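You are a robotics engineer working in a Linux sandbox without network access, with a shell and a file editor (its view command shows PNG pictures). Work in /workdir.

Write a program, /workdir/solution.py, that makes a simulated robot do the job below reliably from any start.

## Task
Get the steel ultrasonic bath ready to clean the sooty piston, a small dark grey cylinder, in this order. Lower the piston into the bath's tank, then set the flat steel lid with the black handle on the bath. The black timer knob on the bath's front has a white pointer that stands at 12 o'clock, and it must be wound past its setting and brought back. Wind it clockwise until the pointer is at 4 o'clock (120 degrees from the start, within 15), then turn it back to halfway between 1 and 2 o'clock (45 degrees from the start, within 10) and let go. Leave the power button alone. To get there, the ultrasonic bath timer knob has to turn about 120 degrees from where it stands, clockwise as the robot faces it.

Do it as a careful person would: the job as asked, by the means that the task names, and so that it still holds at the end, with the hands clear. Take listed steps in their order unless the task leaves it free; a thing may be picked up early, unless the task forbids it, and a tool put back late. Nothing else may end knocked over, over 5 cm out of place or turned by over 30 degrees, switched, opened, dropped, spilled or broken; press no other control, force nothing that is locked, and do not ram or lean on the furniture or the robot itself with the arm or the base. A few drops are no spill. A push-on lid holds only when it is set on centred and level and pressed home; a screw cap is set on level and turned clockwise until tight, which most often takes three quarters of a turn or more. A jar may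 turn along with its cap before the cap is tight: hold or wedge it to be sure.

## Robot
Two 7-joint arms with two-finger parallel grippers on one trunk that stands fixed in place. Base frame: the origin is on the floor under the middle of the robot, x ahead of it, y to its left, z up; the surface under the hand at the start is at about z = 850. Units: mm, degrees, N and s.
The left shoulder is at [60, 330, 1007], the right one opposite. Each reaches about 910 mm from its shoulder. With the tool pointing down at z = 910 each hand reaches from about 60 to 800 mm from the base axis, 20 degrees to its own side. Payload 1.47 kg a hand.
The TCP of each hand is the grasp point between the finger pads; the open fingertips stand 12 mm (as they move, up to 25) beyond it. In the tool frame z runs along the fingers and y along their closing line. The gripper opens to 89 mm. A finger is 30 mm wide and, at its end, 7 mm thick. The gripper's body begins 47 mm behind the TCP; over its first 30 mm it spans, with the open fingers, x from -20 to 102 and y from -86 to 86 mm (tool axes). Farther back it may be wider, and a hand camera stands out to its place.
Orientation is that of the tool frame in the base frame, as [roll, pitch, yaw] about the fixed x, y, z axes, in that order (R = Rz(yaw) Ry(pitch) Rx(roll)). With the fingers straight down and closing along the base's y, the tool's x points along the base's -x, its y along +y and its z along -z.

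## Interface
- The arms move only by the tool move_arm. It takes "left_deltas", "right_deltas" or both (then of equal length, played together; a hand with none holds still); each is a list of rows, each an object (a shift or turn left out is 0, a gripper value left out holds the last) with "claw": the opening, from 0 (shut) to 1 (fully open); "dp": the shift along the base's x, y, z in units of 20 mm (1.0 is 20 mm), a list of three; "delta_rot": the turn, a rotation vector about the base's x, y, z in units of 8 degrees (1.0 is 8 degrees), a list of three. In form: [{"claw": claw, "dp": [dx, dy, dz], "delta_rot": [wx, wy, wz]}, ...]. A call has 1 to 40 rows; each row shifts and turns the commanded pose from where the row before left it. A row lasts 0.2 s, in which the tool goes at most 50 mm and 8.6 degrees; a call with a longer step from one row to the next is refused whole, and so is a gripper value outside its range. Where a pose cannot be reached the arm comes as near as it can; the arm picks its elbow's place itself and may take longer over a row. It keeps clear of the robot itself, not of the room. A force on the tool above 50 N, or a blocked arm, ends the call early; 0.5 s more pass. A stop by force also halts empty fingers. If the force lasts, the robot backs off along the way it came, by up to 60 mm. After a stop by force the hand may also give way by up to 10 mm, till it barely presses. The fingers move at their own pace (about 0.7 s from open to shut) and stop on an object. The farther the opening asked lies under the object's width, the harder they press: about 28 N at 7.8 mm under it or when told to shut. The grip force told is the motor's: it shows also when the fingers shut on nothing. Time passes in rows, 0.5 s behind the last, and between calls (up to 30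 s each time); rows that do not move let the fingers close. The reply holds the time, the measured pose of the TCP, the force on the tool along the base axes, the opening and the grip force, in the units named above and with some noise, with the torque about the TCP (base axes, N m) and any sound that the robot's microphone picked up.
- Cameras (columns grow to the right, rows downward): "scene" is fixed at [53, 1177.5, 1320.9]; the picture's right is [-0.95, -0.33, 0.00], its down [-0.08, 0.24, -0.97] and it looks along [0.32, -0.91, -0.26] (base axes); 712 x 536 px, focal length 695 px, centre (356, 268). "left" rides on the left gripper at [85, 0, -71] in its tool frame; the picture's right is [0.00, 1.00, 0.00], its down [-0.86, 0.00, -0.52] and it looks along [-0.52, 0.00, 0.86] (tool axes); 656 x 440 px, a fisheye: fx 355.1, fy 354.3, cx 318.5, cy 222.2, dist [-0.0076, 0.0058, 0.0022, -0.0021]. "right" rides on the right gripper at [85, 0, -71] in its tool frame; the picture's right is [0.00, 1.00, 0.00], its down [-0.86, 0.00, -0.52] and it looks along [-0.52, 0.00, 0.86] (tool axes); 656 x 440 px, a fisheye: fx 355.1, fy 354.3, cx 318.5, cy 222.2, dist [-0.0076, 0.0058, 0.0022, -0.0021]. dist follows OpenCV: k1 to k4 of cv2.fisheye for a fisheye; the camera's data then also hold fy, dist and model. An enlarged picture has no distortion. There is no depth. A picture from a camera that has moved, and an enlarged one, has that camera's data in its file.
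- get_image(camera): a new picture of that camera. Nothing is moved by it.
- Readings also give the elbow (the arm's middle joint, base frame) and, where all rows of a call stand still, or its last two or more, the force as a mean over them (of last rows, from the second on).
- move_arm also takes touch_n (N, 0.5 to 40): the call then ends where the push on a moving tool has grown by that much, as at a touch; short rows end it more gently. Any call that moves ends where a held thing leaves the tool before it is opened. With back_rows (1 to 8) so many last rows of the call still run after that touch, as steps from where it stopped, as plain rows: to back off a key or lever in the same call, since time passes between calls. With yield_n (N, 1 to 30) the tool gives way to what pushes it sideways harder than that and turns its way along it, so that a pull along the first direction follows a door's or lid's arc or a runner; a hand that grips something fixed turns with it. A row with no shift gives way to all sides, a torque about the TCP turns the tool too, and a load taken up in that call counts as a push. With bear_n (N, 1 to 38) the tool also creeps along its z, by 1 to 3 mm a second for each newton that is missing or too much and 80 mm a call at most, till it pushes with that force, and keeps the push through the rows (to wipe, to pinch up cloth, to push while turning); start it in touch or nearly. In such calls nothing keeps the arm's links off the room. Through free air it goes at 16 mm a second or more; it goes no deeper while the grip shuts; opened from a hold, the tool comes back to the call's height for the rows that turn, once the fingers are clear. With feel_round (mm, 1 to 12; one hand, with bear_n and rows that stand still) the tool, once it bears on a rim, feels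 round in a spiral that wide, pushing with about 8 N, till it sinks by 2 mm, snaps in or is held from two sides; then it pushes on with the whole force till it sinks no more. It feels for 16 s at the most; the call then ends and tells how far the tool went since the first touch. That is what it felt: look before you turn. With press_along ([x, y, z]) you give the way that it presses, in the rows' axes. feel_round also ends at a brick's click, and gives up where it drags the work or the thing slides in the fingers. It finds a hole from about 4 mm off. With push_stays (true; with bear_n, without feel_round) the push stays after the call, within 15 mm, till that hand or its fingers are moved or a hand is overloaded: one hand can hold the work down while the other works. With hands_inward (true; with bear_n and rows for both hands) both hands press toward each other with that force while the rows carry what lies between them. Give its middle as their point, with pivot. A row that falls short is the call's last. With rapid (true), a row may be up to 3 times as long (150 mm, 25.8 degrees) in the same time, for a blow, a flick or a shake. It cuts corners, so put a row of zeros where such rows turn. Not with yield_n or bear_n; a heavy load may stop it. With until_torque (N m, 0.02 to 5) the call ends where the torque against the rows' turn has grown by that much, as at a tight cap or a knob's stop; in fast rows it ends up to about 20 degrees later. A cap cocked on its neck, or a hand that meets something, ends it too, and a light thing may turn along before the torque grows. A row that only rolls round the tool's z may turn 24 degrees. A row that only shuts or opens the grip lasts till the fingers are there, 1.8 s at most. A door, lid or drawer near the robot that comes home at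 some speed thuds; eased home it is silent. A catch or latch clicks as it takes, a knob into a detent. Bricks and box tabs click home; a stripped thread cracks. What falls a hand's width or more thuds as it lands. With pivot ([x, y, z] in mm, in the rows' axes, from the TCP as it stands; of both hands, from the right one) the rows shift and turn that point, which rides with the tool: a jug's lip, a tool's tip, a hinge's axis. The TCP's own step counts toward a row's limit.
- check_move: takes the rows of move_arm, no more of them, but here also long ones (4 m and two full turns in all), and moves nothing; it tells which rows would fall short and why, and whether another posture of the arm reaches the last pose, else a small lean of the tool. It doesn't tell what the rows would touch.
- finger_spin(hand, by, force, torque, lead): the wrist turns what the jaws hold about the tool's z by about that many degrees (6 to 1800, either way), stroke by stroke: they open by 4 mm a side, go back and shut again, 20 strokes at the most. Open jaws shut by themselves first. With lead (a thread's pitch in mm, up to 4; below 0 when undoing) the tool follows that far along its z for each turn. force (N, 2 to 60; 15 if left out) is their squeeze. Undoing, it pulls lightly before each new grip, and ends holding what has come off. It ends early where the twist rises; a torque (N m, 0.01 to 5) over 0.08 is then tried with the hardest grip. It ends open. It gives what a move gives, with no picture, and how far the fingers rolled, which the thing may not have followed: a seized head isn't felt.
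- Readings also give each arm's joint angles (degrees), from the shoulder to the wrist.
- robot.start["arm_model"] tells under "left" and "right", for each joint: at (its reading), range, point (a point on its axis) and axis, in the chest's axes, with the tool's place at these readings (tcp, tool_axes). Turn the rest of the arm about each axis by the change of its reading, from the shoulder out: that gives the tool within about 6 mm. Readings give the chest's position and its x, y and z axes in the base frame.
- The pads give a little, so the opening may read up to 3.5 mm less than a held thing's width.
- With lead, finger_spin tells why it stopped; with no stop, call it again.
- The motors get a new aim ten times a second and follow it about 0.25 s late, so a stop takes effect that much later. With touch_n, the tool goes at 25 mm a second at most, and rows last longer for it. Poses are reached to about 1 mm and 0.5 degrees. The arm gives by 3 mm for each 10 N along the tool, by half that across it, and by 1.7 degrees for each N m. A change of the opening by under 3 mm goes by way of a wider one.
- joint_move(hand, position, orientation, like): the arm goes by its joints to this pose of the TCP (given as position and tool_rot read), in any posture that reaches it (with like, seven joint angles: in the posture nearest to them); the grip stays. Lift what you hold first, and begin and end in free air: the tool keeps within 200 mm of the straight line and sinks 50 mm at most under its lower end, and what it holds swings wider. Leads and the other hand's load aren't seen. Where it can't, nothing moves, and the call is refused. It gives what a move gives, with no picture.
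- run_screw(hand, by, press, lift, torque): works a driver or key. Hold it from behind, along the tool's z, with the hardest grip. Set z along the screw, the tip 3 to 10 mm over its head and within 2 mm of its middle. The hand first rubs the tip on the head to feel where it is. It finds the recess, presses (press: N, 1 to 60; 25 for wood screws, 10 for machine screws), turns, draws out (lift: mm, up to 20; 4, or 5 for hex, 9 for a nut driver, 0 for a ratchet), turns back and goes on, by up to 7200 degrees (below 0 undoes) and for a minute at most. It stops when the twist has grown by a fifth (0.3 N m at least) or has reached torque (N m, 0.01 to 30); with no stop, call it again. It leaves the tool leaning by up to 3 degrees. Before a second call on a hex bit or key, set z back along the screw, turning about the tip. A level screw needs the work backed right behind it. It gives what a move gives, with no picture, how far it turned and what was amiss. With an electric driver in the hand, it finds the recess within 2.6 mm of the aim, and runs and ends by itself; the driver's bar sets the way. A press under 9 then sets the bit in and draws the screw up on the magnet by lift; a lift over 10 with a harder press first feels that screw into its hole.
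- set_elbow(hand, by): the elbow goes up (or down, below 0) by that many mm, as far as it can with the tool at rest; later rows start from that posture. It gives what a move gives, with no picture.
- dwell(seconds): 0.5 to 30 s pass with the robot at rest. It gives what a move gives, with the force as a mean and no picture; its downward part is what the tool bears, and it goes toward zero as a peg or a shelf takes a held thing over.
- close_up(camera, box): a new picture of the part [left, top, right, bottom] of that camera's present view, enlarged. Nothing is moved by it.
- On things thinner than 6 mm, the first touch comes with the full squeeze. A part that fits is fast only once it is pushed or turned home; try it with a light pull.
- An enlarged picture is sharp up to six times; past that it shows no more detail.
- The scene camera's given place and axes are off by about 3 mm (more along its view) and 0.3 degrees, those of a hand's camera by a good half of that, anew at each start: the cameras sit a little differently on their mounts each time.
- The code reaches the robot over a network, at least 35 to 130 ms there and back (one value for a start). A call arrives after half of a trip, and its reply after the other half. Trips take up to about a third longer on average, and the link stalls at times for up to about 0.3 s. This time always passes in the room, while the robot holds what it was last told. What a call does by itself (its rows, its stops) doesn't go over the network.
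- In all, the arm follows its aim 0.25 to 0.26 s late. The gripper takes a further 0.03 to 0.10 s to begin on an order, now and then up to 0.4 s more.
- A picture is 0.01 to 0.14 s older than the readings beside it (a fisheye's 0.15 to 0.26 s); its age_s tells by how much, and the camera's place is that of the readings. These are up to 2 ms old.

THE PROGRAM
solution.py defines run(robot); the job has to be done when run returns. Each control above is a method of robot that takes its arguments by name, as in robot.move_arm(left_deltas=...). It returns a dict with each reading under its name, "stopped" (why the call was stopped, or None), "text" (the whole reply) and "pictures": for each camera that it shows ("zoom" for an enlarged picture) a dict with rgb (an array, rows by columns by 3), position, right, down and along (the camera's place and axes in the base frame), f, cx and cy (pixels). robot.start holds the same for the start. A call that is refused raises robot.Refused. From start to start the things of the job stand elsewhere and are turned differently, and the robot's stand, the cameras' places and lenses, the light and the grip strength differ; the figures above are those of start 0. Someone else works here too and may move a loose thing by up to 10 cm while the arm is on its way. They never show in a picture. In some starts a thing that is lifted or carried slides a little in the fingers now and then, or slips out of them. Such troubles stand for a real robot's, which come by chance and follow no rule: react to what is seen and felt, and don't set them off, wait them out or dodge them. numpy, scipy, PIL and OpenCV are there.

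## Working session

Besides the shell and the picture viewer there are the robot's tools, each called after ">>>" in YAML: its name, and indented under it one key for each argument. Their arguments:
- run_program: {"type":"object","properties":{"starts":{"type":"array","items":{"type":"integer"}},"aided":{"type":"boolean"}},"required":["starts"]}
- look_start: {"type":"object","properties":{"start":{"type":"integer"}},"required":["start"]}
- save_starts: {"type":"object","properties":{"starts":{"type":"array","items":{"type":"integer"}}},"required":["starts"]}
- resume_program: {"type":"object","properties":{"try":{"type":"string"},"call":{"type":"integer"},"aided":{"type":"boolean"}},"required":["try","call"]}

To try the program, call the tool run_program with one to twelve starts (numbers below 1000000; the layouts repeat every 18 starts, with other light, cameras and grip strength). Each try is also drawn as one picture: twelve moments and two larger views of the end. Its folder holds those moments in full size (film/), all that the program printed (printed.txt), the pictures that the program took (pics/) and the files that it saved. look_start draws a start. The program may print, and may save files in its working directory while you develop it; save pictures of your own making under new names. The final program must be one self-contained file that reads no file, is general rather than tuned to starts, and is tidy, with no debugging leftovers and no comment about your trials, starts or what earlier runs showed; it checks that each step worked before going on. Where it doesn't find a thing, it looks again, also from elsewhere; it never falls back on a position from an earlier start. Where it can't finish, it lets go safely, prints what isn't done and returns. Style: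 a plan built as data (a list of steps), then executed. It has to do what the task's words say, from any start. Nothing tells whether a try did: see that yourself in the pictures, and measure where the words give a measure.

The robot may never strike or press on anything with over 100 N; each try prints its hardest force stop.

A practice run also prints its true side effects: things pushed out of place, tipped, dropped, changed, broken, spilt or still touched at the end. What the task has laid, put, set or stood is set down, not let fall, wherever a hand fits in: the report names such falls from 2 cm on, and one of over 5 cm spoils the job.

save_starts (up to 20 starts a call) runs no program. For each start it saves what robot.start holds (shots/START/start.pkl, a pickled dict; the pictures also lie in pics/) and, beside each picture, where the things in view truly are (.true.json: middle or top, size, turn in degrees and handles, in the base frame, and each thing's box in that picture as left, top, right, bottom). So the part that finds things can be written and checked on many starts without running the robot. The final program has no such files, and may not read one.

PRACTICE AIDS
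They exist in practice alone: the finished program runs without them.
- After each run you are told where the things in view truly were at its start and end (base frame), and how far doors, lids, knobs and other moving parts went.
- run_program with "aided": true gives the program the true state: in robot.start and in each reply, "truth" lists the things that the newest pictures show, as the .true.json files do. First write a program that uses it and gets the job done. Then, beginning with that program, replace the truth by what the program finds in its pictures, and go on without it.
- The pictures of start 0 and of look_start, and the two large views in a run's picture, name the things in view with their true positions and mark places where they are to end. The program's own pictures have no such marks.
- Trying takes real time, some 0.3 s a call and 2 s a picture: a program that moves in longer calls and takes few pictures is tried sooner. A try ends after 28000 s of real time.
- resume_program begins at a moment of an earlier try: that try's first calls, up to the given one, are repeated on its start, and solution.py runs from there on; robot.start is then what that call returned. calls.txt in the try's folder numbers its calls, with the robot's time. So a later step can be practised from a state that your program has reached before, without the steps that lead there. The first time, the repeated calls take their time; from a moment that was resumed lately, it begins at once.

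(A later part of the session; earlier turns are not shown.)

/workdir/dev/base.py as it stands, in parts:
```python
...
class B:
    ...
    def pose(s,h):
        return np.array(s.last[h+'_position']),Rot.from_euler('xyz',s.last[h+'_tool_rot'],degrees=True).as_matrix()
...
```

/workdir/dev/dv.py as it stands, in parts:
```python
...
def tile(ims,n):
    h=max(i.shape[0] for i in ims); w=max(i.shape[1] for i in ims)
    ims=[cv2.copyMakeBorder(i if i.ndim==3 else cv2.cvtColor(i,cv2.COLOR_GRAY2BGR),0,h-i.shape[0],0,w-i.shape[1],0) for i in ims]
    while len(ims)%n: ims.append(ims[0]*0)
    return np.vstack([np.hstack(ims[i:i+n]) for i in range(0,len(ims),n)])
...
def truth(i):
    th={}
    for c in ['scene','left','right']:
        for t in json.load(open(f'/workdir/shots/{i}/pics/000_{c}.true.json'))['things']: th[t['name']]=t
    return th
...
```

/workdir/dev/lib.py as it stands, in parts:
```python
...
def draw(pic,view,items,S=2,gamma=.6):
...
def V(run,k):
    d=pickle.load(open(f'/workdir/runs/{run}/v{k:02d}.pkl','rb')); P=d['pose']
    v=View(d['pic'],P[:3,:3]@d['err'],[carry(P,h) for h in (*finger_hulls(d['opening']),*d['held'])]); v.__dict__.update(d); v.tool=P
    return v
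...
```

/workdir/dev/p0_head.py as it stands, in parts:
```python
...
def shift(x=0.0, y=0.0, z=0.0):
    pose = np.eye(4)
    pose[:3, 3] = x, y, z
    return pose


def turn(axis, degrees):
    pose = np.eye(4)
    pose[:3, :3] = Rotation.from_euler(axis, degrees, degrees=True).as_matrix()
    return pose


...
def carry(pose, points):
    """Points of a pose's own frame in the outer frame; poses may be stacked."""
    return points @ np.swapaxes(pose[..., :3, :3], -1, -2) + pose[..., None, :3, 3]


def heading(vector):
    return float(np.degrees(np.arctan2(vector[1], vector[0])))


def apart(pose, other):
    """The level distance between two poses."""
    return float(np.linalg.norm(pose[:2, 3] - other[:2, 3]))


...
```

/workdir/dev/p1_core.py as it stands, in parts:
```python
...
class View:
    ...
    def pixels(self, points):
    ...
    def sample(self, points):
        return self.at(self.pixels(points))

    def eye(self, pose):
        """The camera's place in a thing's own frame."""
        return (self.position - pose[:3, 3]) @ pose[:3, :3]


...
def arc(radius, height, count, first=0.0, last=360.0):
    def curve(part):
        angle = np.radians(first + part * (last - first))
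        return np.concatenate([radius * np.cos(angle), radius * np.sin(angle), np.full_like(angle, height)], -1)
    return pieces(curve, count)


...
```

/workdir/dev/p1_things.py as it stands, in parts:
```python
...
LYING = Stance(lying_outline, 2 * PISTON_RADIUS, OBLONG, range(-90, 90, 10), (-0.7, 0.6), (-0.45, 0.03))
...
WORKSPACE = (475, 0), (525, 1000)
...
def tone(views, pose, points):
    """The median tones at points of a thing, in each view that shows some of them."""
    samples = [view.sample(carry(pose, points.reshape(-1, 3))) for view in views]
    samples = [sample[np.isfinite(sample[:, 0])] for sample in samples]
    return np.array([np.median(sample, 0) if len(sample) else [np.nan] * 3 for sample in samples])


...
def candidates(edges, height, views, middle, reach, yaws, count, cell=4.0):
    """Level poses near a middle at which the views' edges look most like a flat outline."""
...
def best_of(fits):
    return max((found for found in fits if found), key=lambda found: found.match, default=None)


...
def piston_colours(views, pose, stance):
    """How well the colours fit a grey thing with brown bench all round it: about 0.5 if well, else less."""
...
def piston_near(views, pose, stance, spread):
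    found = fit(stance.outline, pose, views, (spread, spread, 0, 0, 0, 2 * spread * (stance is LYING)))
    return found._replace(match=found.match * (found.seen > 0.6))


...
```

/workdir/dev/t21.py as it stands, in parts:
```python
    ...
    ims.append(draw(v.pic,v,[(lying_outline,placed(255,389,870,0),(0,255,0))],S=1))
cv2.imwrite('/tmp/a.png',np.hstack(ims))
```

>>> run_program:
  starts: [1,17,2,5,7,8]
  aided: true

```text
start 1: the program ran to its end; ended at 368 s after 200 calls; force stops 0; side effects: none; picture: runs/011_start1/film.png
truly, at the start (base frame, mm): sooty piston middle [279.0, -201.0, 873.0], turned 35.0 degrees; bath lid middle [330.0, 341.0, 866.0], turned -171.0 degrees; ultrasonic bath middle [650.0, 160.0, 940.0], turned -90.0 degrees; ultrasonic bath timer knob middle [553.0, 126.0, 882.0], turned to 0.0 degrees (shut 0.0, open 270.0); degreaser bottle trigger middle [640.0, 9.0, 1030.0], turned to -0.0 degrees (shut 0.0, open 20.0); new spark plug middle [510.0, -30.0, 894.0], turned -90.0 degrees; spark plug stand middle [510.0, -30.0, 861.0], turned -90.0 degrees; brass jet block middle [350.0, -180.0, 858.0], turned -90.0 degrees; new air filter middle [500.0, -200.0, 877.0], turned -86.0 degrees; degreaser bottle middle [650.0, -20.0, 962.0], turned -70.0 degrees; measuring jug middle [650.0, -220.0, 922.0], turned -70.0 degrees
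truly, at the end (base frame, mm): bath lid middle [330.0, 341.0, 866.0], turned -171.0 degrees; ultrasonic bath middle [650.0, 160.0, 940.0], turned -90.0 degrees; ultrasonic bath timer knob middle [553.0, 126.0, 882.0], turned to 0.0 degrees (shut 0.0, open 270.0); vice jaw middle [240.0, 730.0, 920.0], slid to 0.0 (shut 0.0, open 80.0); spare sprocket middle [350.0, -650.0, 852.0], turned -90.0 degrees; vice screw bar middle [165.0, 730.0, 896.0], turned to 0.0 degrees (shut 0.0, open 200.0); sponge middle [350.0, -500.0, 866.0]
truly, parts that move: ultrasonic bath timer knob turns from 0 (shut) to 270 (open) degrees: 0 at the start, 0 to 0 on the way, 0 at the end; degreaser bottle trigger turns from 0 (shut) to 20 (open) degrees: -0 at the start, -0 to -0 on the way, -0 at the end; ultrasonic bath power button slides from 0 (shut) to 2 (open) mm: -0 at the start, -0 to -0 on the way, -0 at the end; vice jaw slides from 0 (shut) to 80 (open) mm: 0 at the start, 0 to 0 on the way, 0 at the end; vice screw bar turns from 0 (shut) to 200 (open) degrees: 0 at the start, 0 to 0 on the way, 0 at the end; bottom left small-parts cabinet drawer slides from 0 (shut) to 125 (open) mm: 0 at the start, 0 to 0 on the way, 0 at the end; third left small-parts cabinet drawer slides from 0 (shut) to 125 (open) mm: 0 at the start, 0 to 0 on the way, 0 at the end; bench grinder wheels turns from 0 (shut) to 180 (open) degrees: 0 at the start, 0 to 0 on the way, 0 at the end
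Could not pick up the piston: it slipped out of the left hand.
Could not pick up the piston: it slipped out of the left hand.
Could not find the piston: it is not to be seen from any side.
Could not find the piston: it is not to be seen from any side.
Could not pick up the piston: neither hand has a way to it.
Could not pick up the piston: neither hand has a way to it.
Could not pick up the piston: neither hand has a way to it.
Not done: find the piston; pick up the piston; lower the piston into the tank; look into the tank; see the piston in the tank; find the lid; pick up the lid; set the lid on the bath; see the lid square on the bath; face the timer knob; wind the knob to 4 o'clock; turn the knob back to its setting; take the hand away.
t 367.6 None

start 17: the program ran to its end; ended at 90 s after 61 calls; force stops 0; side effects: none; picture: runs/011_start17/film.png
truly, at the start (base frame, mm): sooty piston middle [417.0, -189.0, 873.0], turned -8.0 degrees; bath lid middle [479.0, 204.0, 866.0], turned -121.0 degrees; ultrasonic bath middle [749.0, -40.0, 940.0], turned -90.0 degrees; ultrasonic bath timer knob middle [653.0, -74.0, 882.0], turned to 0.0 degrees (shut 0.0, open 270.0)
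truly, at the end (base frame, mm): sooty piston middle [616.0, -67.0, 870.0], turned -157.0 degrees; bath lid middle [479.0, 204.0, 866.0], turned -121.0 degrees; ultrasonic bath middle [749.0, -40.0, 940.0], turned -90.0 degrees; ultrasonic bath timer knob middle [653.0, -74.0, 882.0], turned to 0.0 degrees (shut 0.0, open 270.0); vice screw bar middle [265.0, 530.0, 896.0], turned to 0.0 degrees (shut 0.0, open 200.0); vice jaw middle [340.0, 530.0, 920.0], slid to 0.0 (shut 0.0, open 80.0); degreaser bottle trigger middle [739.0, -191.0, 1030.0], turned to -0.0 degrees (shut 0.0, open 20.0); new spark plug middle [610.0, -230.0, 894.0], turned -90.0 degrees; ultrasonic bath power button middle [659.0, -135.0, 876.0], slid to -0.0 (shut 0.0, open 2.0); spark plug stand middle [610.0, -230.0, 861.0], turned -90.0 degrees; degreaser bottle middle [750.0, -220.0, 962.0], turned -70.0 degrees
truly, parts that move: ultrasonic bath timer knob turns from 0 (shut) to 270 (open) degrees: 0 at the start, 0 to 0 on the way, 0 at the end; vice jaw slides from 0 (shut) to 80 (open) mm: 0 at the start, 0 to 0 on the way, 0 at the end; vice screw bar turns from 0 (shut) to 200 (open) degrees: 0 at the start, 0 to 0 on the way, 0 at the end; degreaser bottle trigger turns from 0 (shut) to 20 (open) degrees: -0 at the start, -0 to -0 on the way, -0 at the end; ultrasonic bath power button slides from 0 (shut) to 2 (open) mm: -0 at the start, -0 to -0 on the way, -0 at the end; bottom third small-parts cabinet drawer slides from 0 (shut) to 125 (open) mm: 0 at the start, 0 to 0 on the way, 0 at the end; bottom second small-parts cabinet drawer slides from 0 (shut) to 125 (open) mm: 0 at the start, 0 to 0 on the way, 0 at the end
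Could not lower the piston into the tank: it slipped out of the right hand.
Could not see the piston in the tank: the piston is not to be seen in the tank.
Could not pick up the piston: neither hand has a way to it.
Could not pick up the piston: neither hand has a way to it.
Could not pick up the piston: neither hand has a way to it.
Could not pick up the piston: neither hand has a way to it.
Could not pick up the piston: neither hand has a way to it.
Not done: find the piston; pick up the piston; lower the piston into the tank; look into the tank; see the piston in the tank; find the lid; pick up the lid; set the lid on the bath; see the lid square on the bath; face the timer knob; wind the knob to 4 o'clock; turn the knob back to its setting; take the hand away.
t 89.9 None

start 2: the program crashed; ended at 106 s after 60 calls; force stops 0; side effects: bath lid is still touched; picture: runs/011_start2/film.png
truly, at the start (base frame, mm): sooty piston middle [260.0, -27.0, 873.0], turned 154.0 degrees; bath top [650.0, 160.0, 910.0], turned -90.0 degrees; bath lid middle [315.0, 439.0, 866.0], turned 51.0 degrees; ultrasonic bath middle [650.0, 160.0, 940.0], turned -90.0 degrees; ultrasonic bath timer knob middle [553.0, 126.0, 882.0], turned to 0.0 degrees (shut 0.0, open 270.0); degreaser bottle trigger middle [640.0, 9.0, 1030.0], turned to -0.0 degrees (shut 0.0, open 20.0); brass jet block middle [350.0, -180.0, 858.0], turned -90.0 degrees; new spark plug middle [510.0, -30.0, 894.0], turned -90.0 degrees; new air filter middle [500.0, -200.0, 877.0], turned -86.0 degrees; spark plug stand middle [510.0, -30.0, 861.0], turned -90.0 degrees
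truly, at the end (base frame, mm): sooty piston middle [672.0, 158.0, 930.0], turned -180.0 degrees; bath top [650.0, 160.0, 910.0], turned -90.0 degrees; bath lid middle [438.0, 183.0, 1074.0], turned 90.0 degrees; ultrasonic bath middle [650.0, 160.0, 940.0], turned -90.0 degrees; ultrasonic bath timer knob middle [553.0, 126.0, 882.0], turned to 0.0 degrees (shut 0.0, open 270.0); degreaser bottle trigger middle [640.0, 9.0, 1030.0], turned to -0.0 degrees (shut 0.0, open 20.0); new spark plug middle [510.0, -30.0, 894.0], turned -90.0 degrees; spark plug stand middle [510.0, -30.0, 861.0], turned -90.0 degrees; degreaser bottle middle [650.0, -20.0, 962.0], turned -70.0 degrees; spare sprocket middle [350.0, -650.0, 852.0], turned -90.0 degrees; sponge middle [350.0, -500.0, 866.0]; wheel spindle middle [644.0, 410.0, 859.0], turned -88.0 degrees; brass jet block middle [350.0, -180.0, 858.0], turned -90.0 degrees; new air filter middle [500.0, -200.0, 877.0], turned -86.0 degrees
truly, parts that move: ultrasonic bath timer knob turns from 0 (shut) to 270 (open) degrees: 0 at the start, 0 to 0 on the way, 0 at the end; degreaser bottle trigger turns from 0 (shut) to 20 (open) degrees: -0 at the start, -0 to -0 on the way, -0 at the end; ultrasonic bath power button slides from 0 (shut) to 2 (open) mm: -0 at the start, -0 to -0 on the way, -0 at the end; bottom third small-parts cabinet drawer slides from 0 (shut) to 125 (open) mm: 0 at the start, 0 to 0 on the way, 0 at the end; bottom second small-parts cabinet drawer slides from 0 (shut) to 125 (open) mm: 0 at the start, 0 to 0 on the way, 0 at the end; bottom right small-parts cabinet drawer slides from 0 (shut) to 125 (open) mm: 0 at the start, 0 to 0 on the way, 0 at the end; kitchen scale tare button slides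 from 0 (shut) to 2 (open) mm: -0 at the start, -0 to -0 on the way, -0 at the end; vice jaw slides from 0 (shut) to 80 (open) mm: 0 at the start, 0 to 0 on the way, 0 at the end
Could not pick up the piston: it slipped out of the left hand.
t 105.6 None
Traceback (most recent call last):
  File "solution.py", line 1309, in run
    try: _run(robot)
         ~~~~^^^^^^^
  File "solution.py", line 1238, in run
    step.action(job)
    ~~~~~~~~~~~^^^^^
  File "solution.py", line 1301, in act
    try: st.action(job)
         ~~~~~~~~~^^^^^
  File "solution.py", line 1099, in set_lid
    route = self.levelled_route()
  File "solution.py", line 1088, in levelled_route
    found = fit(outline, hand.pose, [hand.view()], (4, 2, 5, 1, 18, 1), 8)
  File "solution.py", line 361, in fit
    return judge(outline, pose, views)
  File "solution.py", line 1281, in judge
    _log('    fit', o.__name__[:-8], p[:3, 3], 'yaw %.1f tilt %.1f m %.2f s %.2f' % (heading(p[:, 0]), np.degrees(np.arccos(min(p[2, 2], 1))), f.match, f.seen))
                    ^^^^^^^^^^
AttributeError: 'functools.partial' object has no attribute '__name__'. Did you mean: '__ne__'?

start 5: the program crashed; ended at 74 s after 39 calls; force stops 0; side effects: bath lid is still touched; picture: runs/011_start5/film.png
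truly, at the start (base frame, mm): sooty piston middle [463.0, -141.0, 873.0], turned -74.0 degrees; bath lid middle [429.0, 639.0, 866.0], turned -94.0 degrees; ultrasonic bath middle [700.0, 310.0, 940.0], turned -90.0 degrees; ultrasonic bath timer knob middle [603.0, 276.0, 882.0], turned to 0.0 degrees (shut 0.0, open 270.0); brass jet block middle [400.0, -30.0, 858.0], turned -90.0 degrees; new air filter middle [550.0, -50.0, 877.0], turned -86.0 degrees; new spark plug middle [560.0, 120.0, 894.0], turned -90.0 degrees; degreaser bottle trigger middle [690.0, 159.0, 1030.0], turned to -0.0 degrees (shut 0.0, open 20.0)
truly, at the end (base frame, mm): sooty piston middle [723.0, 308.0, 933.0], turned -28.0 degrees; bath lid middle [487.0, 338.0, 1076.0], turned -90.0 degrees; ultrasonic bath middle [700.0, 310.0, 940.0], turned -90.0 degrees; ultrasonic bath timer knob middle [603.0, 276.0, 882.0], turned to 0.0 degrees (shut 0.0, open 270.0); degreaser bottle trigger middle [690.0, 159.0, 1030.0], turned to -0.0 degrees (shut 0.0, open 20.0); new spark plug middle [560.0, 120.0, 894.0], turned -90.0 degrees; spark plug stand middle [560.0, 120.0, 861.0], turned -90.0 degrees; degreaser bottle middle [700.0, 130.0, 962.0], turned -70.0 degrees; spindle nut middle [698.0, 466.0, 859.0], turned 170.0 degrees; wheel spindle middle [694.0, 560.0, 859.0], turned -88.0 degrees; old spark plug middle [423.0, -864.0, 969.0], turned -84.0 degrees; spare sprocket middle [400.0, -500.0, 852.0], turned -90.0 degrees; rusty footrest bar middle [382.0, -873.0, 859.0], turned -90.0 degrees; brass jet block middle [400.0, -30.0, 858.0], turned -90.0 degrees; new air filter middle [550.0, -50.0, 877.0], turned -86.0 degrees
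truly, parts that move: ultrasonic bath timer knob turns from 0 (shut) to 270 (open) degrees: 0 at the start, 0 to 0 on the way, 0 at the end; degreaser bottle trigger turns from 0 (shut) to 20 (open) degrees: -0 at the start, -0 to -0 on the way, -0 at the end; kitchen scale tare button slides from 0 (shut) to 2 (open) mm: -0 at the start, -0 to -0 on the way, -0 at the end; ultrasonic bath power button slides from 0 (shut) to 2 (open) mm: -0 at the start, -0 to -0 on the way, -0 at the end; bottom third small-parts cabinet drawer slides from 0 (shut) to 125 (open) mm: 0 at the start, 0 to 0 on the way, 0 at the end; bottom second small-parts cabinet drawer slides from 0 (shut) to 125 (open) mm: 0 at the start, 0 to 0 on the way, 0 at the end; bottom right small-parts cabinet drawer slides from 0 (shut) to 125 (open) mm: 0 at the start, 0 to 0 on the way, 0 at the end; vice jaw slides from 0 (shut) to 80 (open) mm: 0 at the start, 0 to 0 on the way, 0 at the end
t 73.8 None
Traceback (most recent call last):
  File "solution.py", line 1309, in run
    try: _run(robot)
         ~~~~^^^^^^^
  File "solution.py", line 1238, in run
    step.action(job)
    ~~~~~~~~~~~^^^^^
  File "solution.py", line 1301, in act
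    try: st.action(job)
         ~~~~~~~~~^^^^^
  File "solution.py", line 1099, in set_lid
    route = self.levelled_route()
  File "solution.py", line 1088, in levelled_route
    found = fit(outline, hand.pose, [hand.view()], (4, 2, 5, 1, 18, 1), 8)
  File "solution.py", line 361, in fit
    return judge(outline, pose, views)
  File "solution.py", line 1281, in judge
    _log('    fit', o.__name__[:-8], p[:3, 3], 'yaw %.1f tilt %.1f m %.2f s %.2f' % (heading(p[:, 0]), np.degrees(np.arccos(min(p[2, 2], 1))), f.match, f.seen))
                    ^^^^^^^^^^
AttributeError: 'functools.partial' object has no attribute '__name__'. Did you mean: '__ne__'?

start 7: the program crashed; ended at 110 s after 62 calls; force stops 0; side effects: bath lid is still touched; picture: runs/011_start7/film.png
truly, at the start (base frame, mm): sooty piston middle [369.0, -203.0, 873.0], turned 88.0 degrees; bath lid middle [375.0, 594.0, 866.0], turned -155.0 degrees; ultrasonic bath middle [700.0, 210.0, 940.0], turned -90.0 degrees; ultrasonic bath timer knob middle [603.0, 176.0, 882.0], turned to 0.0 degrees (shut 0.0, open 270.0); brass jet block middle [400.0, -130.0, 858.0], turned -90.0 degrees; new spark plug middle [560.0, 20.0, 894.0], turned -90.0 degrees; new air filter middle [550.0, -150.0, 877.0], turned -86.0 degrees; degreaser bottle trigger middle [690.0, 59.0, 1030.0], turned to -0.0 degrees (shut 0.0, open 20.0); spark plug stand middle [560.0, 20.0, 861.0], turned -90.0 degrees
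truly, at the end (base frame, mm): sooty piston middle [723.0, 207.0, 933.0], turned 146.0 degrees; bath lid middle [489.0, 234.0, 1071.0], turned -90.0 degrees; ultrasonic bath middle [700.0, 210.0, 940.0], turned -90.0 degrees; ultrasonic bath timer knob middle [603.0, 176.0, 882.0], turned to 0.0 degrees (shut 0.0, open 270.0); degreaser bottle trigger middle [690.0, 59.0, 1030.0], turned to -0.0 degrees (shut 0.0, open 20.0); new spark plug middle [560.0, 20.0, 894.0], turned -90.0 degrees; spark plug stand middle [560.0, 20.0, 861.0], turned -90.0 degrees; degreaser bottle middle [700.0, 30.0, 962.0], turned -70.0 degrees; spare sprocket middle [400.0, -600.0, 852.0], turned -90.0 degrees; wheel spindle middle [694.0, 460.0, 859.0], turned -88.0 degrees; sponge middle [400.0, -450.0, 866.0]; brass jet block middle [400.0, -130.0, 858.0], turned -90.0 degrees; new air filter middle [550.0, -150.0, 877.0], turned -86.0 degrees
truly, parts that move: ultrasonic bath timer knob turns from 0 (shut) to 270 (open) degrees: 0 at the start, 0 to 0 on the way, 0 at the end; degreaser bottle trigger turns from 0 (shut) to 20 (open) degrees: -0 at the start, -0 to -0 on the way, -0 at the end; ultrasonic bath power button slides from 0 (shut) to 2 (open) mm: -0 at the start, -0 to -0 on the way, -0 at the end; bottom third small-parts cabinet drawer slides from 0 (shut) to 125 (open) mm: 0 at the start, 0 to 0 on the way, 0 at the end; bottom second small-parts cabinet drawer slides from 0 (shut) to 125 (open) mm: 0 at the start, 0 to 0 on the way, 0 at the end; bottom right small-parts cabinet drawer slides from 0 (shut) to 125 (open) mm: 0 at the start, 0 to 0 on the way, 0 at the end; kitchen scale tare button slides from 0 (shut) to 2 (open) mm: -0 at the start, -0 to -0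 on the way, -0 at the end; vice jaw slides from 0 (shut) to 80 (open) mm: 0 at the start, 0 to 0 on the way, 0 at the end
Could not set the lid on the bath: it slipped out of the left hand.
Could not see the lid square on the bath: the lid is off by 528 mm and 65 degrees.
t 109.5 None
Traceback (most recent call last):
  File "solution.py", line 1309, in run
    try: _run(robot)
         ~~~~^^^^^^^
  File "solution.py", line 1238, in run
    step.action(job)
    ~~~~~~~~~~~^^^^^
  File "solution.py", line 1301, in act
    try: st.action(job)
         ~~~~~~~~~^^^^^
  File "solution.py", line 1099, in set_lid
    route = self.levelled_route()
  File "solution.py", line 1088, in levelled_route
    found = fit(outline, hand.pose, [hand.view()], (4, 2, 5, 1, 18, 1), 8)
  File "solution.py", line 361, in fit
    return judge(outline, pose, views)
  File "solution.py", line 1281, in judge
    _log('    fit', o.__name__[:-8], p[:3, 3], 'yaw %.1f tilt %.1f m %.2f s %.2f' % (heading(p[:, 0]), np.degrees(np.arccos(min(p[2, 2], 1))), f.match, f.seen))
                    ^^^^^^^^^^
AttributeError: 'functools.partial' object has no attribute '__name__'. Did you mean: '__ne__'?

start 8: the program crashed; ended at 74 s after 39 calls; force stops 0; side effects: bath lid is still touched; picture: runs/011_start8/film.png
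truly, at the start (base frame, mm): sooty piston middle [248.0, -206.0, 873.0], turned -92.0 degrees; bath lid middle [308.0, 113.0, 866.0], turned 98.0 degrees; ultrasonic bath middle [650.0, -140.0, 940.0], turned -90.0 degrees; ultrasonic bath timer knob middle [553.0, -174.0, 882.0], turned to 0.0 degrees (shut 0.0, open 270.0); degreaser bottle trigger middle [640.0, -291.0, 1030.0], turned to -0.0 degrees (shut 0.0, open 20.0); new spark plug middle [510.0, -330.0, 894.0], turned -90.0 degrees; spindle nut middle [648.0, 16.0, 859.0], turned 170.0 degrees; wheel spindle middle [644.0, 110.0, 859.0], turned -88.0 degrees; spark plug stand middle [510.0, -330.0, 861.0], turned -90.0 degrees; M8 x 30 bolt middle [894.0, 46.0, 1287.0], turned 0.0 degrees; ultrasonic bath power button middle [559.0, -235.0, 876.0], slid to -0.0 (shut 0.0, open 2.0); bottom left small-parts cabinet drawer middle [895.0, 45.0, 1299.0], slid to 0.0 (shut 0.0, open 125.0); brass jet block middle [350.0, -480.0, 858.0], turned -90.0 degrees; bottom second small-parts cabinet drawer middle [895.0, -52.0, 1299.0], slid to 0.0 (shut 0.0, open 125.0); M8 x 50 bolt middle [894.0, 46.0, 1360.0], turned 0.0 degrees
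truly, at the end (base frame, mm): sooty piston middle [673.0, -139.0, 933.0], turned 10.0 degrees; bath lid middle [437.0, -113.0, 1076.0], turned 90.0 degrees; ultrasonic bath middle [650.0, -140.0, 940.0], turned -90.0 degrees; ultrasonic bath timer knob middle [553.0, -174.0, 882.0], turned to 0.0 degrees (shut 0.0, open 270.0); degreaser bottle trigger middle [640.0, -291.0, 1030.0], turned to -0.0 degrees (shut 0.0, open 20.0); ultrasonic bath power button middle [559.0, -235.0, 876.0], slid to -0.0 (shut 0.0, open 2.0); new spark plug middle [510.0, -330.0, 894.0], turned -90.0 degrees; vice jaw middle [240.0, 430.0, 920.0], slid to 0.0 (shut 0.0, open 80.0); spark plug stand middle [510.0, -330.0, 861.0], turned -90.0 degrees; vice screw bar middle [165.0, 430.0, 896.0], turned to 0.0 degrees (shut 0.0, open 200.0); spindle nut middle [648.0, 16.0, 859.0], turned 170.0 degrees; degreaser bottle middle [650.0, -320.0, 962.0], turned -70.0 degrees; wheel spindle middle [644.0, 110.0, 859.0], turned -88.0 degrees; brass jet block middle [350.0, -480.0, 858.0], turned -90.0 degrees; new air filter middle [500.0, -500.0, 877.0], turned -86.0 degrees
truly, parts that move: ultrasonic bath timer knob turns from 0 (shut) to 270 (open) degrees: 0 at the start, 0 to 0 on the way, 0 at the end; degreaser bottle trigger turns from 0 (shut) to 20 (open) degrees: -0 at the start, -0 to -0 on the way, -0 at the end; ultrasonic bath power button slides from 0 (shut) to 2 (open) mm: -0 at the start, -0 to -0 on the way, -0 at the end; bottom left small-parts cabinet drawer slides from 0 (shut) to 125 (open) mm: 0 at the start, 0 to 0 on the way, 0 at the end; bottom second small-parts cabinet drawer slides from 0 (shut) to 125 (open) mm: 0 at the start, 0 to 0 on the way, 0 at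 the end; vice jaw slides from 0 (shut) to 80 (open) mm: 0 at the start, 0 to 0 on the way, 0 at the end; vice screw bar turns from 0 (shut) to 200 (open) degrees: 0 at the start, 0 to 0 on the way, 0 at the end; bottom third small-parts cabinet drawer slides from 0 (shut) to 125 (open) mm: 0 at the start, 0 to 0 on the way, 0 at the end
t 74.1 None
Traceback (most recent call last):
  File "solution.py", line 1309, in run
    try: _run(robot)
         ~~~~^^^^^^^
  File "solution.py", line 1238, in run
    step.action(job)
    ~~~~~~~~~~~^^^^^
  File "solution.py", line 1301, in act
    try: st.action(job)
         ~~~~~~~~~^^^^^
  File "solution.py", line 1099, in set_lid
    route = self.levelled_route()
  File "solution.py", line 1088, in levelled_route
    found = fit(outline, hand.pose, [hand.view()], (4, 2, 5, 1, 18, 1), 8)
  File "solution.py", line 361, in fit
    return judge(outline, pose, views)
  File "solution.py", line 1281, in judge
    _log('    fit', o.__name__[:-8], p[:3, 3], 'yaw %.1f tilt %.1f m %.2f s %.2f' % (heading(p[:, 0]), np.degrees(np.arccos(min(p[2, 2], 1))), f.match, f.seen))
                    ^^^^^^^^^^
AttributeError: 'functools.partial' object has no attribute '__name__'. Did you mean: '__ne__'?
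```

```bash
cd /workdir/dev; sed -i "s/o.__name__\[:-8\]/getattr(o, '__name__', 'in hand_outline')[:-8]/" dev_tail.py; cut -c1-210 /workdir/runs/011_start1/log.txt | grep -v "  check" | sed -n 15,75p; echo; cut -c1-210 /workdir/runs/011_start17/log.txt | sed -n 24,60p
```

```text
  view 2
    fit standing [ 278.5 -202.1  873.5] yaw 0.0 tilt 0.0 m 0.85 s 1.00
    19.4 l move_ 1  [ 279.1 -200.4  967. ] F [-0.5  0.  -1.2] w 66.1 q [ 65  11   3 108  -1  49   0]  
    20.6 l move_ 3  [ 278.  -201.8  933.1] F [ 1.5  0.7 -0.8] w 66.1 q [ 64  13   3 110  -1  44   1]  
    22.9 l move_ 8 5.0 [ 277.7 -203.2  895.3] F [ 0.3  0.1 -0.1] w 66.1 q [ 64  16   4 113  -2  38   1]  
  view 3
    fit standing [ 278.7 -202.5  873.5] yaw 0.0 tilt 0.0 m 0.85 s 1.00
    25.0 l move_ 1  [ 278.  -203.3  895.9] F [-0.5  0.3  0.2] w 39.1 q [ 64  16   4 113  -2  38   1]  
    26.1 l dwell 0  [ 278.1 -203.4  895.9] F [-1.1 -0.9  0.3] w 39.1 q [ 64  16   4 113  -2  38   1]  
    28.5 l move_ 9  [ 278.4 -201.  1104. ] F [-0.5  0.5 -0.4] w 0.2 q [62  8  6 89 -1 70  1] stopped in row 9 (left hand): the held thing left the tool; the commanded pose is now the measured one 
!! it slipped out of the left hand
    29.6 l dwell 0  [ 278.4 -201.  1103.8] F [-0.1 -0.3  0.8] w 0.2 q [62  8  6 89 -1 70  1]  
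    30.9 l move_ 1  [ 278.4 -201.  1103.9] F [ 0.1  0.2 -0.6] w 52.5 q [62  8  6 89 -1 70  1]  
    33.1 l move_ 8  [ 241.9 -115.3 1139.3] F [-0.1  0.3 -0.2] w 52.5 q [ 61 -10   6 103   1  73  -1]  
    34.4 l move_ 1  [ 241.9 -115.3 1139.2] F [-0.8 -0.6 -0.3] w 88.8 q [ 61 -10   6 103   1  73  -1]  
# find the piston
    37.1 l joint 0  [ 360.2  269.2 1150.8] F [ 0.  -0.2  0.1] w 88.8 q [ 11 -30   0 115   0  96   0]  
    40.4 l move_ 13  [ 168.5  627.8 1149.9] F [0.5 0.1 0.6] w 88.8 q [-21 -36 -31 113 -18  99  21]  
    42.2 r joint 0  [ 300.7 -186.9 1219.9] F [ 0.1 -0.6 -0.8] w 88.5 q [ 30 -36   0 108   0 100   0]  
    43.4 r dwell 0  [ 300.9 -187.4 1220.3] F [-0.5  1.1  0. ] w 88.5 q [ 30 -36   0 108   0 100   0]  
  view 4
    46.0 r joint 0  [ 337.7 -299.7 1219.8] F [ 0.5 -0.1 -0.7] w 88.5 q [  6 -38   0 110   0  98   0]  
    47.2 r dwell 0  [ 337.8 -299.3 1219.7] F [1.  0.3 0.7] w 88.5 q [  6 -38   0 110   0  98   0]  
  view 5
    50.0 r joint 0  [ 465.   -91.4 1220. ] F [ 0.3 -0.1 -0.2] w 88.5 q [ 31 -23   0 111   0  59   0]  
    51.1 r dwell 0  [ 464.8  -91.  1220.1] F [-0.3  0.2 -0.1] w 88.5 q [ 31 -23   0 112   0  59   0]  
  view 6
    54.9 r joint 0  [ 519.2 -430.6 1220.3] F [ 0.4  0.4 -0.1] w 88.5 q [-12 -14  -1  98   0  75   0]  
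    56.0 r dwell 0  [ 519.2 -430.6 1220.3] F [-0.2  0.4  0.4] w 88.5 q [-12 -14  -1  98   0  75   0]  
  view 7
    60.0 r joint 0  [ 220.2 -598.4 1220.3] F [ 0.4 -0.2  0.2] w 88.5 q [-60 -40   0 115   0  87   0]  
    61.1 r dwell 0  [ 220.3 -598.3 1220.2] F [-0.6  0.3  0.3] w 88.5 q [-60 -40   0 115   0  87   0]  
  view 8
    64.8 r joint 0  [ 360.2 -269.6 1150.3] F [-0.2 -0.7 -0.6] w 88.5 q [ 11 -31   0 115   0  95   0]  
    68.0 r move_ 13  [ 167.9 -631.  1154.4] F [ 0.4 -0.1  0.5] w 88.5 q [-20 -35 -31 111 -18 100  20]  
    69.6 l joint 0  [ 338.4  296.9 1220.4] F [-0.1 -0.5  0.4] w 88.8 q [  6 -38   0 110   0  98   0]  
    70.7 l dwell 0  [ 338.4  298.6 1220.6] F [ 0.1 -0.4 -0.2] w 88.8 q [  6 -38   0 110   0  98   0]  
  view 9
    ok cpu 7.2 bath [649.9 159.3] 0.2 thing [ 254.6 -184.9  870. ] lying
# pick up the piston
    75.9 l joint 0  [ 256.2 -185.  1140.7] F [-0.1 -0.1  0.4] w 88.8 q [ 70   9   4  81 -10  82  49]  
    way left ('piston', 40.0, 0) clear 8.8 cost 0.18
    78.0 l move_ 7  [ 254.5 -187.6  964.9] F [-0.2 -0.7  0.2] w 88.8 q [ 68  10   5 108 -14  54  55]  
  view 10
    fit lying [ 251.2 -187.1  870. ] yaw 63.1 tilt 0.0 m 0.70 s 1.00
    80.2 l move_ 1  [ 253.7 -188.   965. ] F [0.5 0.1 0.5] w 66.1 q [ 68  10   5 108 -14  54  55]  
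    81.4 l move_ 3  [ 250.8 -188.   930.7] F [0.2 0.  0.1] w 66.1 q [ 68  12   6 112 -14  49  55]  
    83.7 l move_ 8 5.0 [ 251.2 -187.9  887.8] F [-0.6 -0.8  0.1] w 66.1 q [ 68  15   5 114 -16  43  57]  
  view 11
    fit lying [ 251.7 -186.5  870. ] yaw 65.7 tilt 0.0 m 0.61 s 1.00
    85.1 l move_ 1  [ 250.9 -188.   888.3] F [-0.6 -0.2 -0.2] w 40.1 q [ 68  15   5 115 -16  43  57]  
    86.2 l dwell 0  [ 250.9 -188.   888.3] F [-0.7  0.   1. ] w 40.1 q [ 68  15   5 115 -16  43  57]  
    88.3 l move_ 9  [ 251.7 -185.4 1064.7] F [-0.3  1.   2.1] w 0.1 q [ 66   6   8  97 -12  68  52] stopped in row 8 (left hand): the held thing left the tool; the commanded pose is now the measured one 
!! it slipped out of the left hand
    89.4 l dwell 0  [ 251.4 -185.2 1060.3] F [ 0.9 -0.1  0.1] w 0.1 q [ 66   6   8  97 -12  68  52]  
    90.7 l move_ 1  [ 251.3 -185.2 1060.3] F [ 0.5  0.2 -0.2] w 52.0 q [ 66   6   8  97 -12  68  52]  
    93.1 l move_ 9  [ 217.2 -125.1 1134.6] F [-0.6  0.3 -1.2] w 52.0 q [66 -6  9 99 -9 78 51]  
    94.5 l move_ 1  [ 217.1 -125.2 1134.6] F [ 0.7 -0.1  0.1] w 88.7 q [66 -6  9 99 -9 78 51]  
# find the piston
    96.7 l joint 0  [ 360.   270.4 1149.7] F [ 0.4 -0.8 -0.1] w 88.7 q [ 10 -30   1 115   0  96  46]  
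   100.0 l move_ 13  [ 169.5  630.5 1149.1] F [-0.9 -0.1  0. ] w 88.7 q [-22 -35 -30 112 -17  98  66]  

    25.1 r dwell 0  [ 416.  -190.2  900.7] F [ 0.5 -0.1  0.5] w 39.9 q [ 21 -24   0 160   1  23  -1]  
    27.5 r move_ 9  [ 415.9 -189.8 1106.2] F [-1.1 -0.2 -0.1] w 39.9 q [ 20 -35   1 133   1  62  -1]  
  view 4
    held [-8.6 -0.2 25.9] yaw -8.0 tilt 0
    ok cpu 1.3 bath [748.3 -42.6] -1.2 thing [ 415.8 -190.9  873.5] 
# lower the piston into the tank
    30.5 r move_ 15  [ 668.3  -41.9 1103.4] F [ 0.5 -0.4 -0.9] w 0.0 q [ 20  24  12  70 -20  66  37] stopped in row 12 (right hand): the held thing left the tool; the commanded pose is now the measured one thud
!! it slipped out of the right hand
    31.6 r dwell 0  [ 667.   -40.5 1105.3] F [ 0.   0.2 -0.1] w 0.0 q [ 21  24  12  70 -19  66  37]  
    32.7 r move_ 1  [ 667.   -40.5 1105.3] F [ 1.1 -0.8  0.3] w 52.4 q [ 21  24  12  70 -19  66  37]  
    35.6 r move_ 12  [ 490.9 -118.4 1142.6] F [ 0.1 -0.2 -0.5] w 52.4 q [ 18 -16  12 112 -10  63  34]  
    36.8 r move_ 1  [ 491.  -118.4 1142.6] F [ 0.4 -0.2 -0.3] w 88.9 q [ 18 -16  12 112 -10  63  34]  
# look into the tank
    39.3 r move_ 10  [ 733.8  -43.1 1107.3] F [ 0.1  0.4 -1.3] w 88.9 q [ 21  39  11  48 -21  70  33]  
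  view 5
    41.2 r move_ 6  [ 597.   -37.8 1141. ] F [0.1 0.5 1. ] w 88.9 q [ 21  14  14  78 -16  72  38]  
    fit bath [ 747.2  -42.8 1030. ] yaw -0.0 tilt 0.0 m 0.93 s 0.66
    ok cpu 0.1 bath [747.2 -42.8] -0.0 thing [ 415.8 -190.9  873.5] 
# see the piston in the tank
    fit lying [703.1  34.9 930. ] yaw 1.4 tilt 0.0 m 0.47 s 1.00
!! the piston is not to be seen in the tank
    42.8 r dwell 0  [ 597.2  -38.  1141.3] F [-0.8  1.1 -0.1] w 88.9 q [ 21  14  14  78 -16  72  38]  
    43.6 r move_ 1  [ 597.2  -38.1 1141.4] F [-0.2 -0.3  0.4] w 88.9 q [ 21  14  14  78 -16  72  38]  
    44.3 r move_ 1  [ 597.2  -38.1 1141.3] F [ 0.8  1.2 -0.4] w 88.9 q [ 21  14  14  78 -16  72  38]  
# find the piston
    46.0 r joint 0  [ 484.  -127.7 1219.9] F [-0.6  0.7  0.1] w 88.9 q [ 25 -26   0 115   0  54   0]  
    47.1 r dwell 0  [ 484.1 -127.7 1220.2] F [ 0.8 -0.2  0.7] w 88.9 q [ 25 -25   0 115   0  55   0]  
  view 6
    49.2 r joint 0  [ 465.2  -90.9 1219.6] F [ 0.3 -0.3 -0.7] w 88.9 q [ 30 -24   0 112   0  58   0]  
    50.3 r dwell 0  [ 465.4  -91.3 1219.6] F [ 0.5 -0.5 -0.6] w 88.9 q [ 30 -24   0 112   0  58   0]  
  view 7
    ok cpu 2.6 bath [747.2 -42.8] -0.0 thing [614.5 -68.7 870. ] lying
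# pick up the piston
!! neither hand has a way to it
# find the piston
    53.0 r joint 0  [ 484.2 -127.8 1219.7] F [ 0.6 -0.9  0.2] w 88.9 q [ 25 -25   0 115   0  55   0]  
    54.0 r dwell 0  [ 484.1 -127.4 1219.9] F [0.5 0.5 0.1] w 88.9 q [ 25 -25   0 115   0  55   0]  
```

View /workdir/runs/011_start1/film.png

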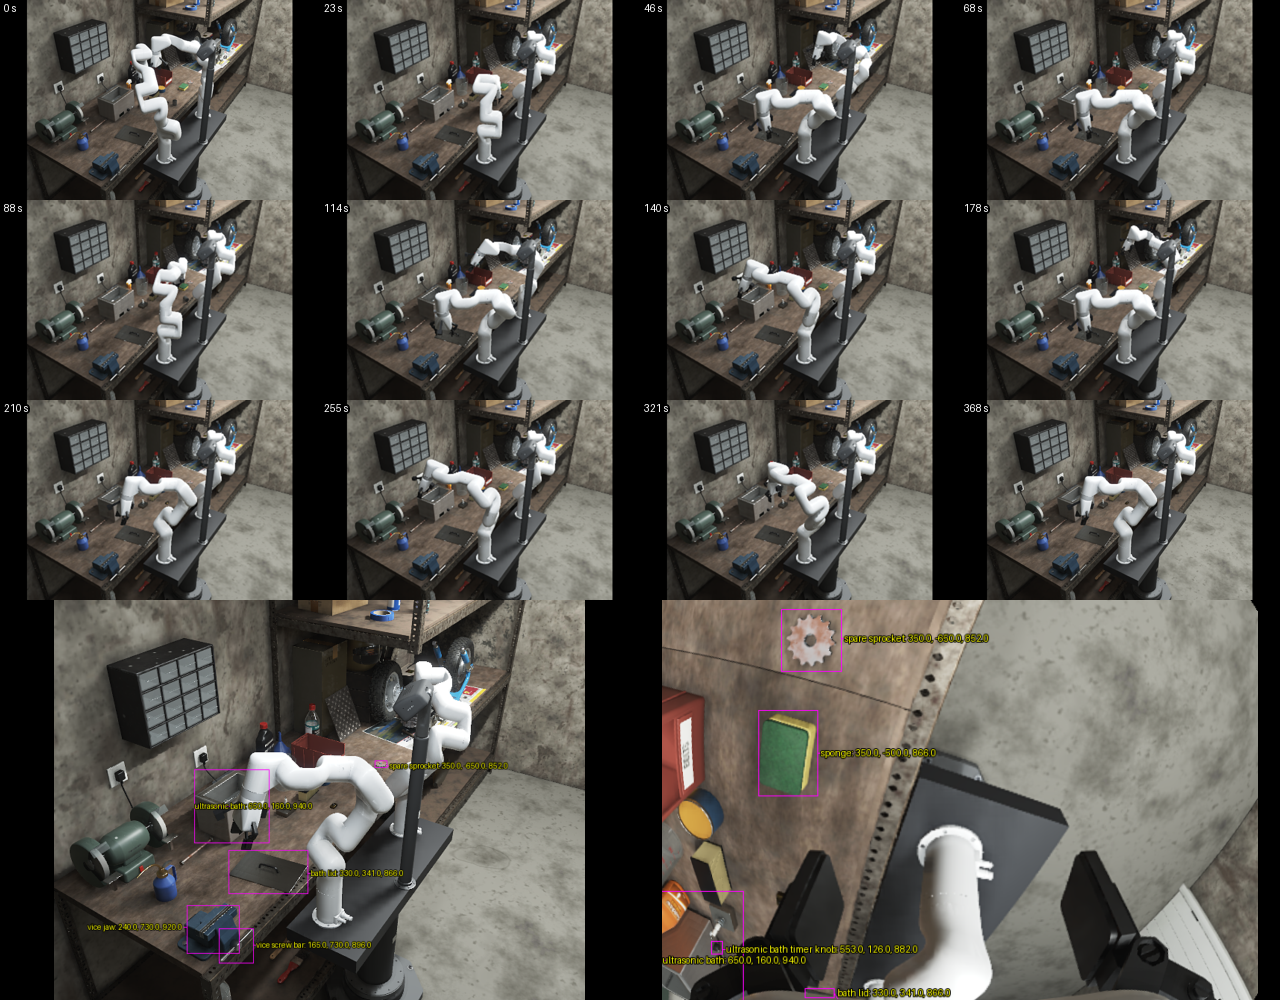

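```bash
cd /workdir/dev; cat > t23.py <<'E'
from lib import *
import sys
run=sys.argv[1]; ims=[]
for k in map(int,sys.argv[2:]):
    v=V(run,k); t=v.truth.get('sooty piston'); print(k,v.step,t and (t['centre'],t['tilt'],t['yaw']))
    im=draw(v.pic,v,[],S=1)
    if t: cv2.circle(im,tuple(v.pixels(np.array([t['centre']]))[0].astype(int).tolist()),28,(0,255,0),1)
    cv2.putText(im,str(k),(5,20),0,.7,(0,255,255),2); ims.append(im)
cv2.imwrite('/tmp/a.png',tile(ims,2 if len(ims)<=4 else 3))
E
python t23.py 011_start1 4 5 6 9 10 12
```

```text
4 find the piston ([251.0, -185.0, 870.0], 90, 64.0)
5 find the piston ([251.0, -185.0, 870.0], 90, 64.0)
6 find the piston ([251.0, -185.0, 870.0], 90, 64.0)
9 find the piston ([251.0, -185.0, 870.0], 90, 64.0)
10 pick up the piston ([251.0, -185.0, 870.0], 90, 64.0)
12 find the piston ([156.0, -320.0, 853.0], 149, -149.0)
```

View /tmp/a.png

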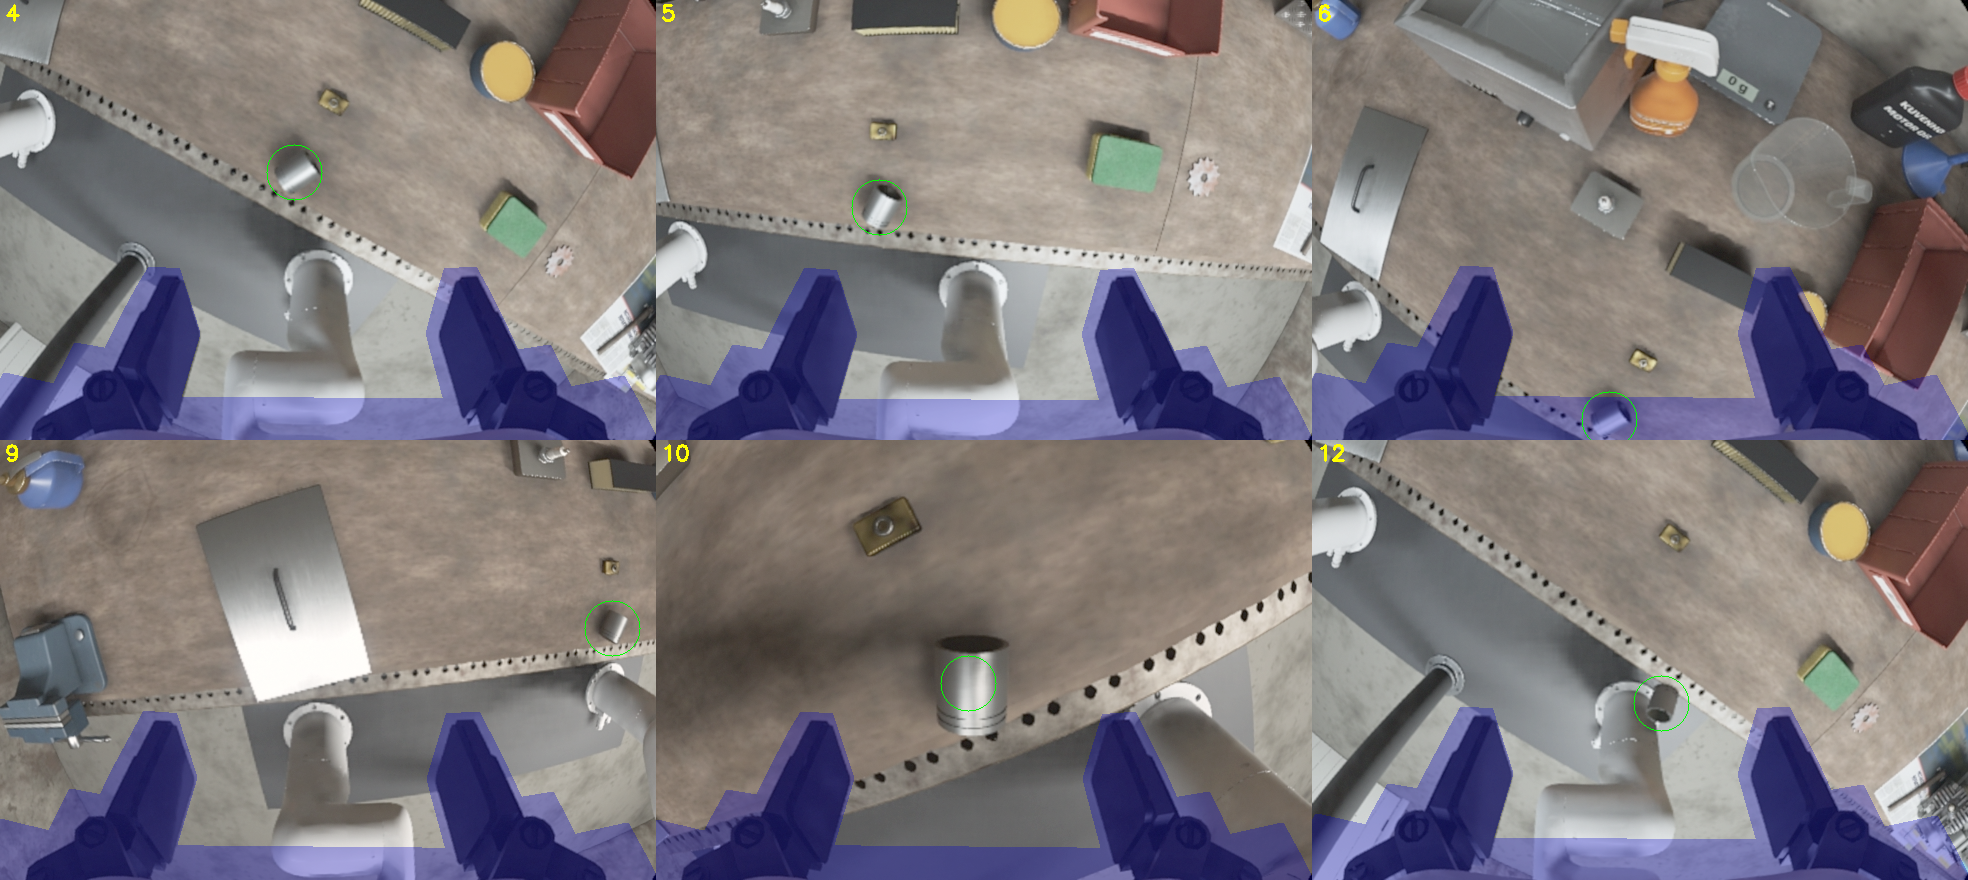

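```bash
cd /workdir/dev; cat > t24.py <<'E'
import os; os.environ['PARTS']='p0_head p1_core p1_things p2_hand p3_plan p4_job'; os.environ['OMP_NUM_THREADS']='1'
from lib import *
for run,k in [('011_start1',4),('011_start1',5),('011_start1',9),('011_start1',10),('011_start1',11),('011_start17',6),('011_start17',7),('008_start10',4),('009_start0',10),('009_start0',11)]:
    v=V(run,k); t=v.truth['sooty piston']; st=LYING
    P=shift(*t['centre'])
    f=best_of(piston_near([v],P@turn('z',a),st,5) for a in range(0,180,15))
    ground = np.vstack([arc(radius, -20, 8) for radius in (45, 65, 85)])
    bench=tone([v],f.pose,ground)[0]; body=tone([v],f.pose,arc(10,12,6))[0]
    ring = v.sample(carry(f.pose, 1.5 * st.outline(v.eye(f.pose) / 1.5))) - bench
    cl=np.linalg.norm(ring[np.isfinite(ring[..., 0])][:, 1:], axis=1)
    c=candidates(st.plan_view,870,[v],*WORKSPACE,st.yaws,60,3.0); d=[apart(x,P) for x in c]
    print(run,k,'yaw %.0f %.0f d %.0f m %.2f c %.2f'%(t['yaw'],heading(f.pose[:,0]),apart(f.pose,P),f.match,piston_colours([v],f.pose,st)),'bench',bench,'body',body-bench,'clutter',np.percentile(cl,[50,80]),'cand',np.argmin(d),'%.0f'%min(d),'%.0f'%heading(c[np.argmin(d)][:,0]))
E
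python t24.py
```

```text
011_start1 4 yaw 64 52 d 4 m 0.61 c 0.51 bench [4.55 0.3  0.01] body [ 0.55 -0.35  0.01] clutter [0.04 0.1 ] cand 1 1 60
011_start1 5 yaw 64 63 d 4 m 0.61 c 0.41 bench [4.73 0.31 0.01] body [ 0.62 -0.38  0.  ] clutter [0.03 0.16] cand 0 4 60
011_start1 9 yaw 64 65 d 4 m 0.72 c 0.48 bench [4.58 0.41 0.  ] body [ 0.32 -0.33  0.02] clutter [0.05 0.09] cand 3 4 70
011_start1 10 yaw 64 63 d 2 m 0.70 c 0.49 bench [ 4.37  0.4  -0.  ] body [ 0.59 -0.35  0.02] clutter [0.05 0.11] cand 1 7 60
011_start1 11 yaw 64 66 d 2 m 0.60 c 0.41 bench [ 4.32  0.41 -0.  ] body [-0.29 -0.29  0.03] clutter [0.03 0.08] cand 1 7 60
011_start17 6 yaw -157 27 d 1 m 0.70 c 0.40 bench [4.58 0.28 0.01] body [ 0.14 -0.36  0.03] clutter [0.09 0.16] cand 0 4 20
011_start17 7 yaw -157 27 d 1 m 0.76 c 0.44 bench [4.58 0.28 0.01] body [ 0.11 -0.36  0.03] clutter [0.08 0.14] cand 0 4 20
008_start10 4 yaw 50 41 d 1 m 0.65 c 0.71 bench [4.78 0.56 0.02] body [ 0.34 -0.43  0.03] clutter [0.04 0.08] cand 4 4 50
009_start0 10 yaw 141 141 d 3 m 0.61 c 0.64 bench [ 4.6   0.48 -0.02] body [ 0.39 -0.41  0.03] clutter [0.04 0.09] cand 3 3 -40
009_start0 11 yaw 141 142 d 2 m 0.87 c 0.61 bench [ 4.57  0.47 -0.01] body [ 0.04 -0.37  0.03] clutter [0.04 0.07] cand 0 2 -40
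```

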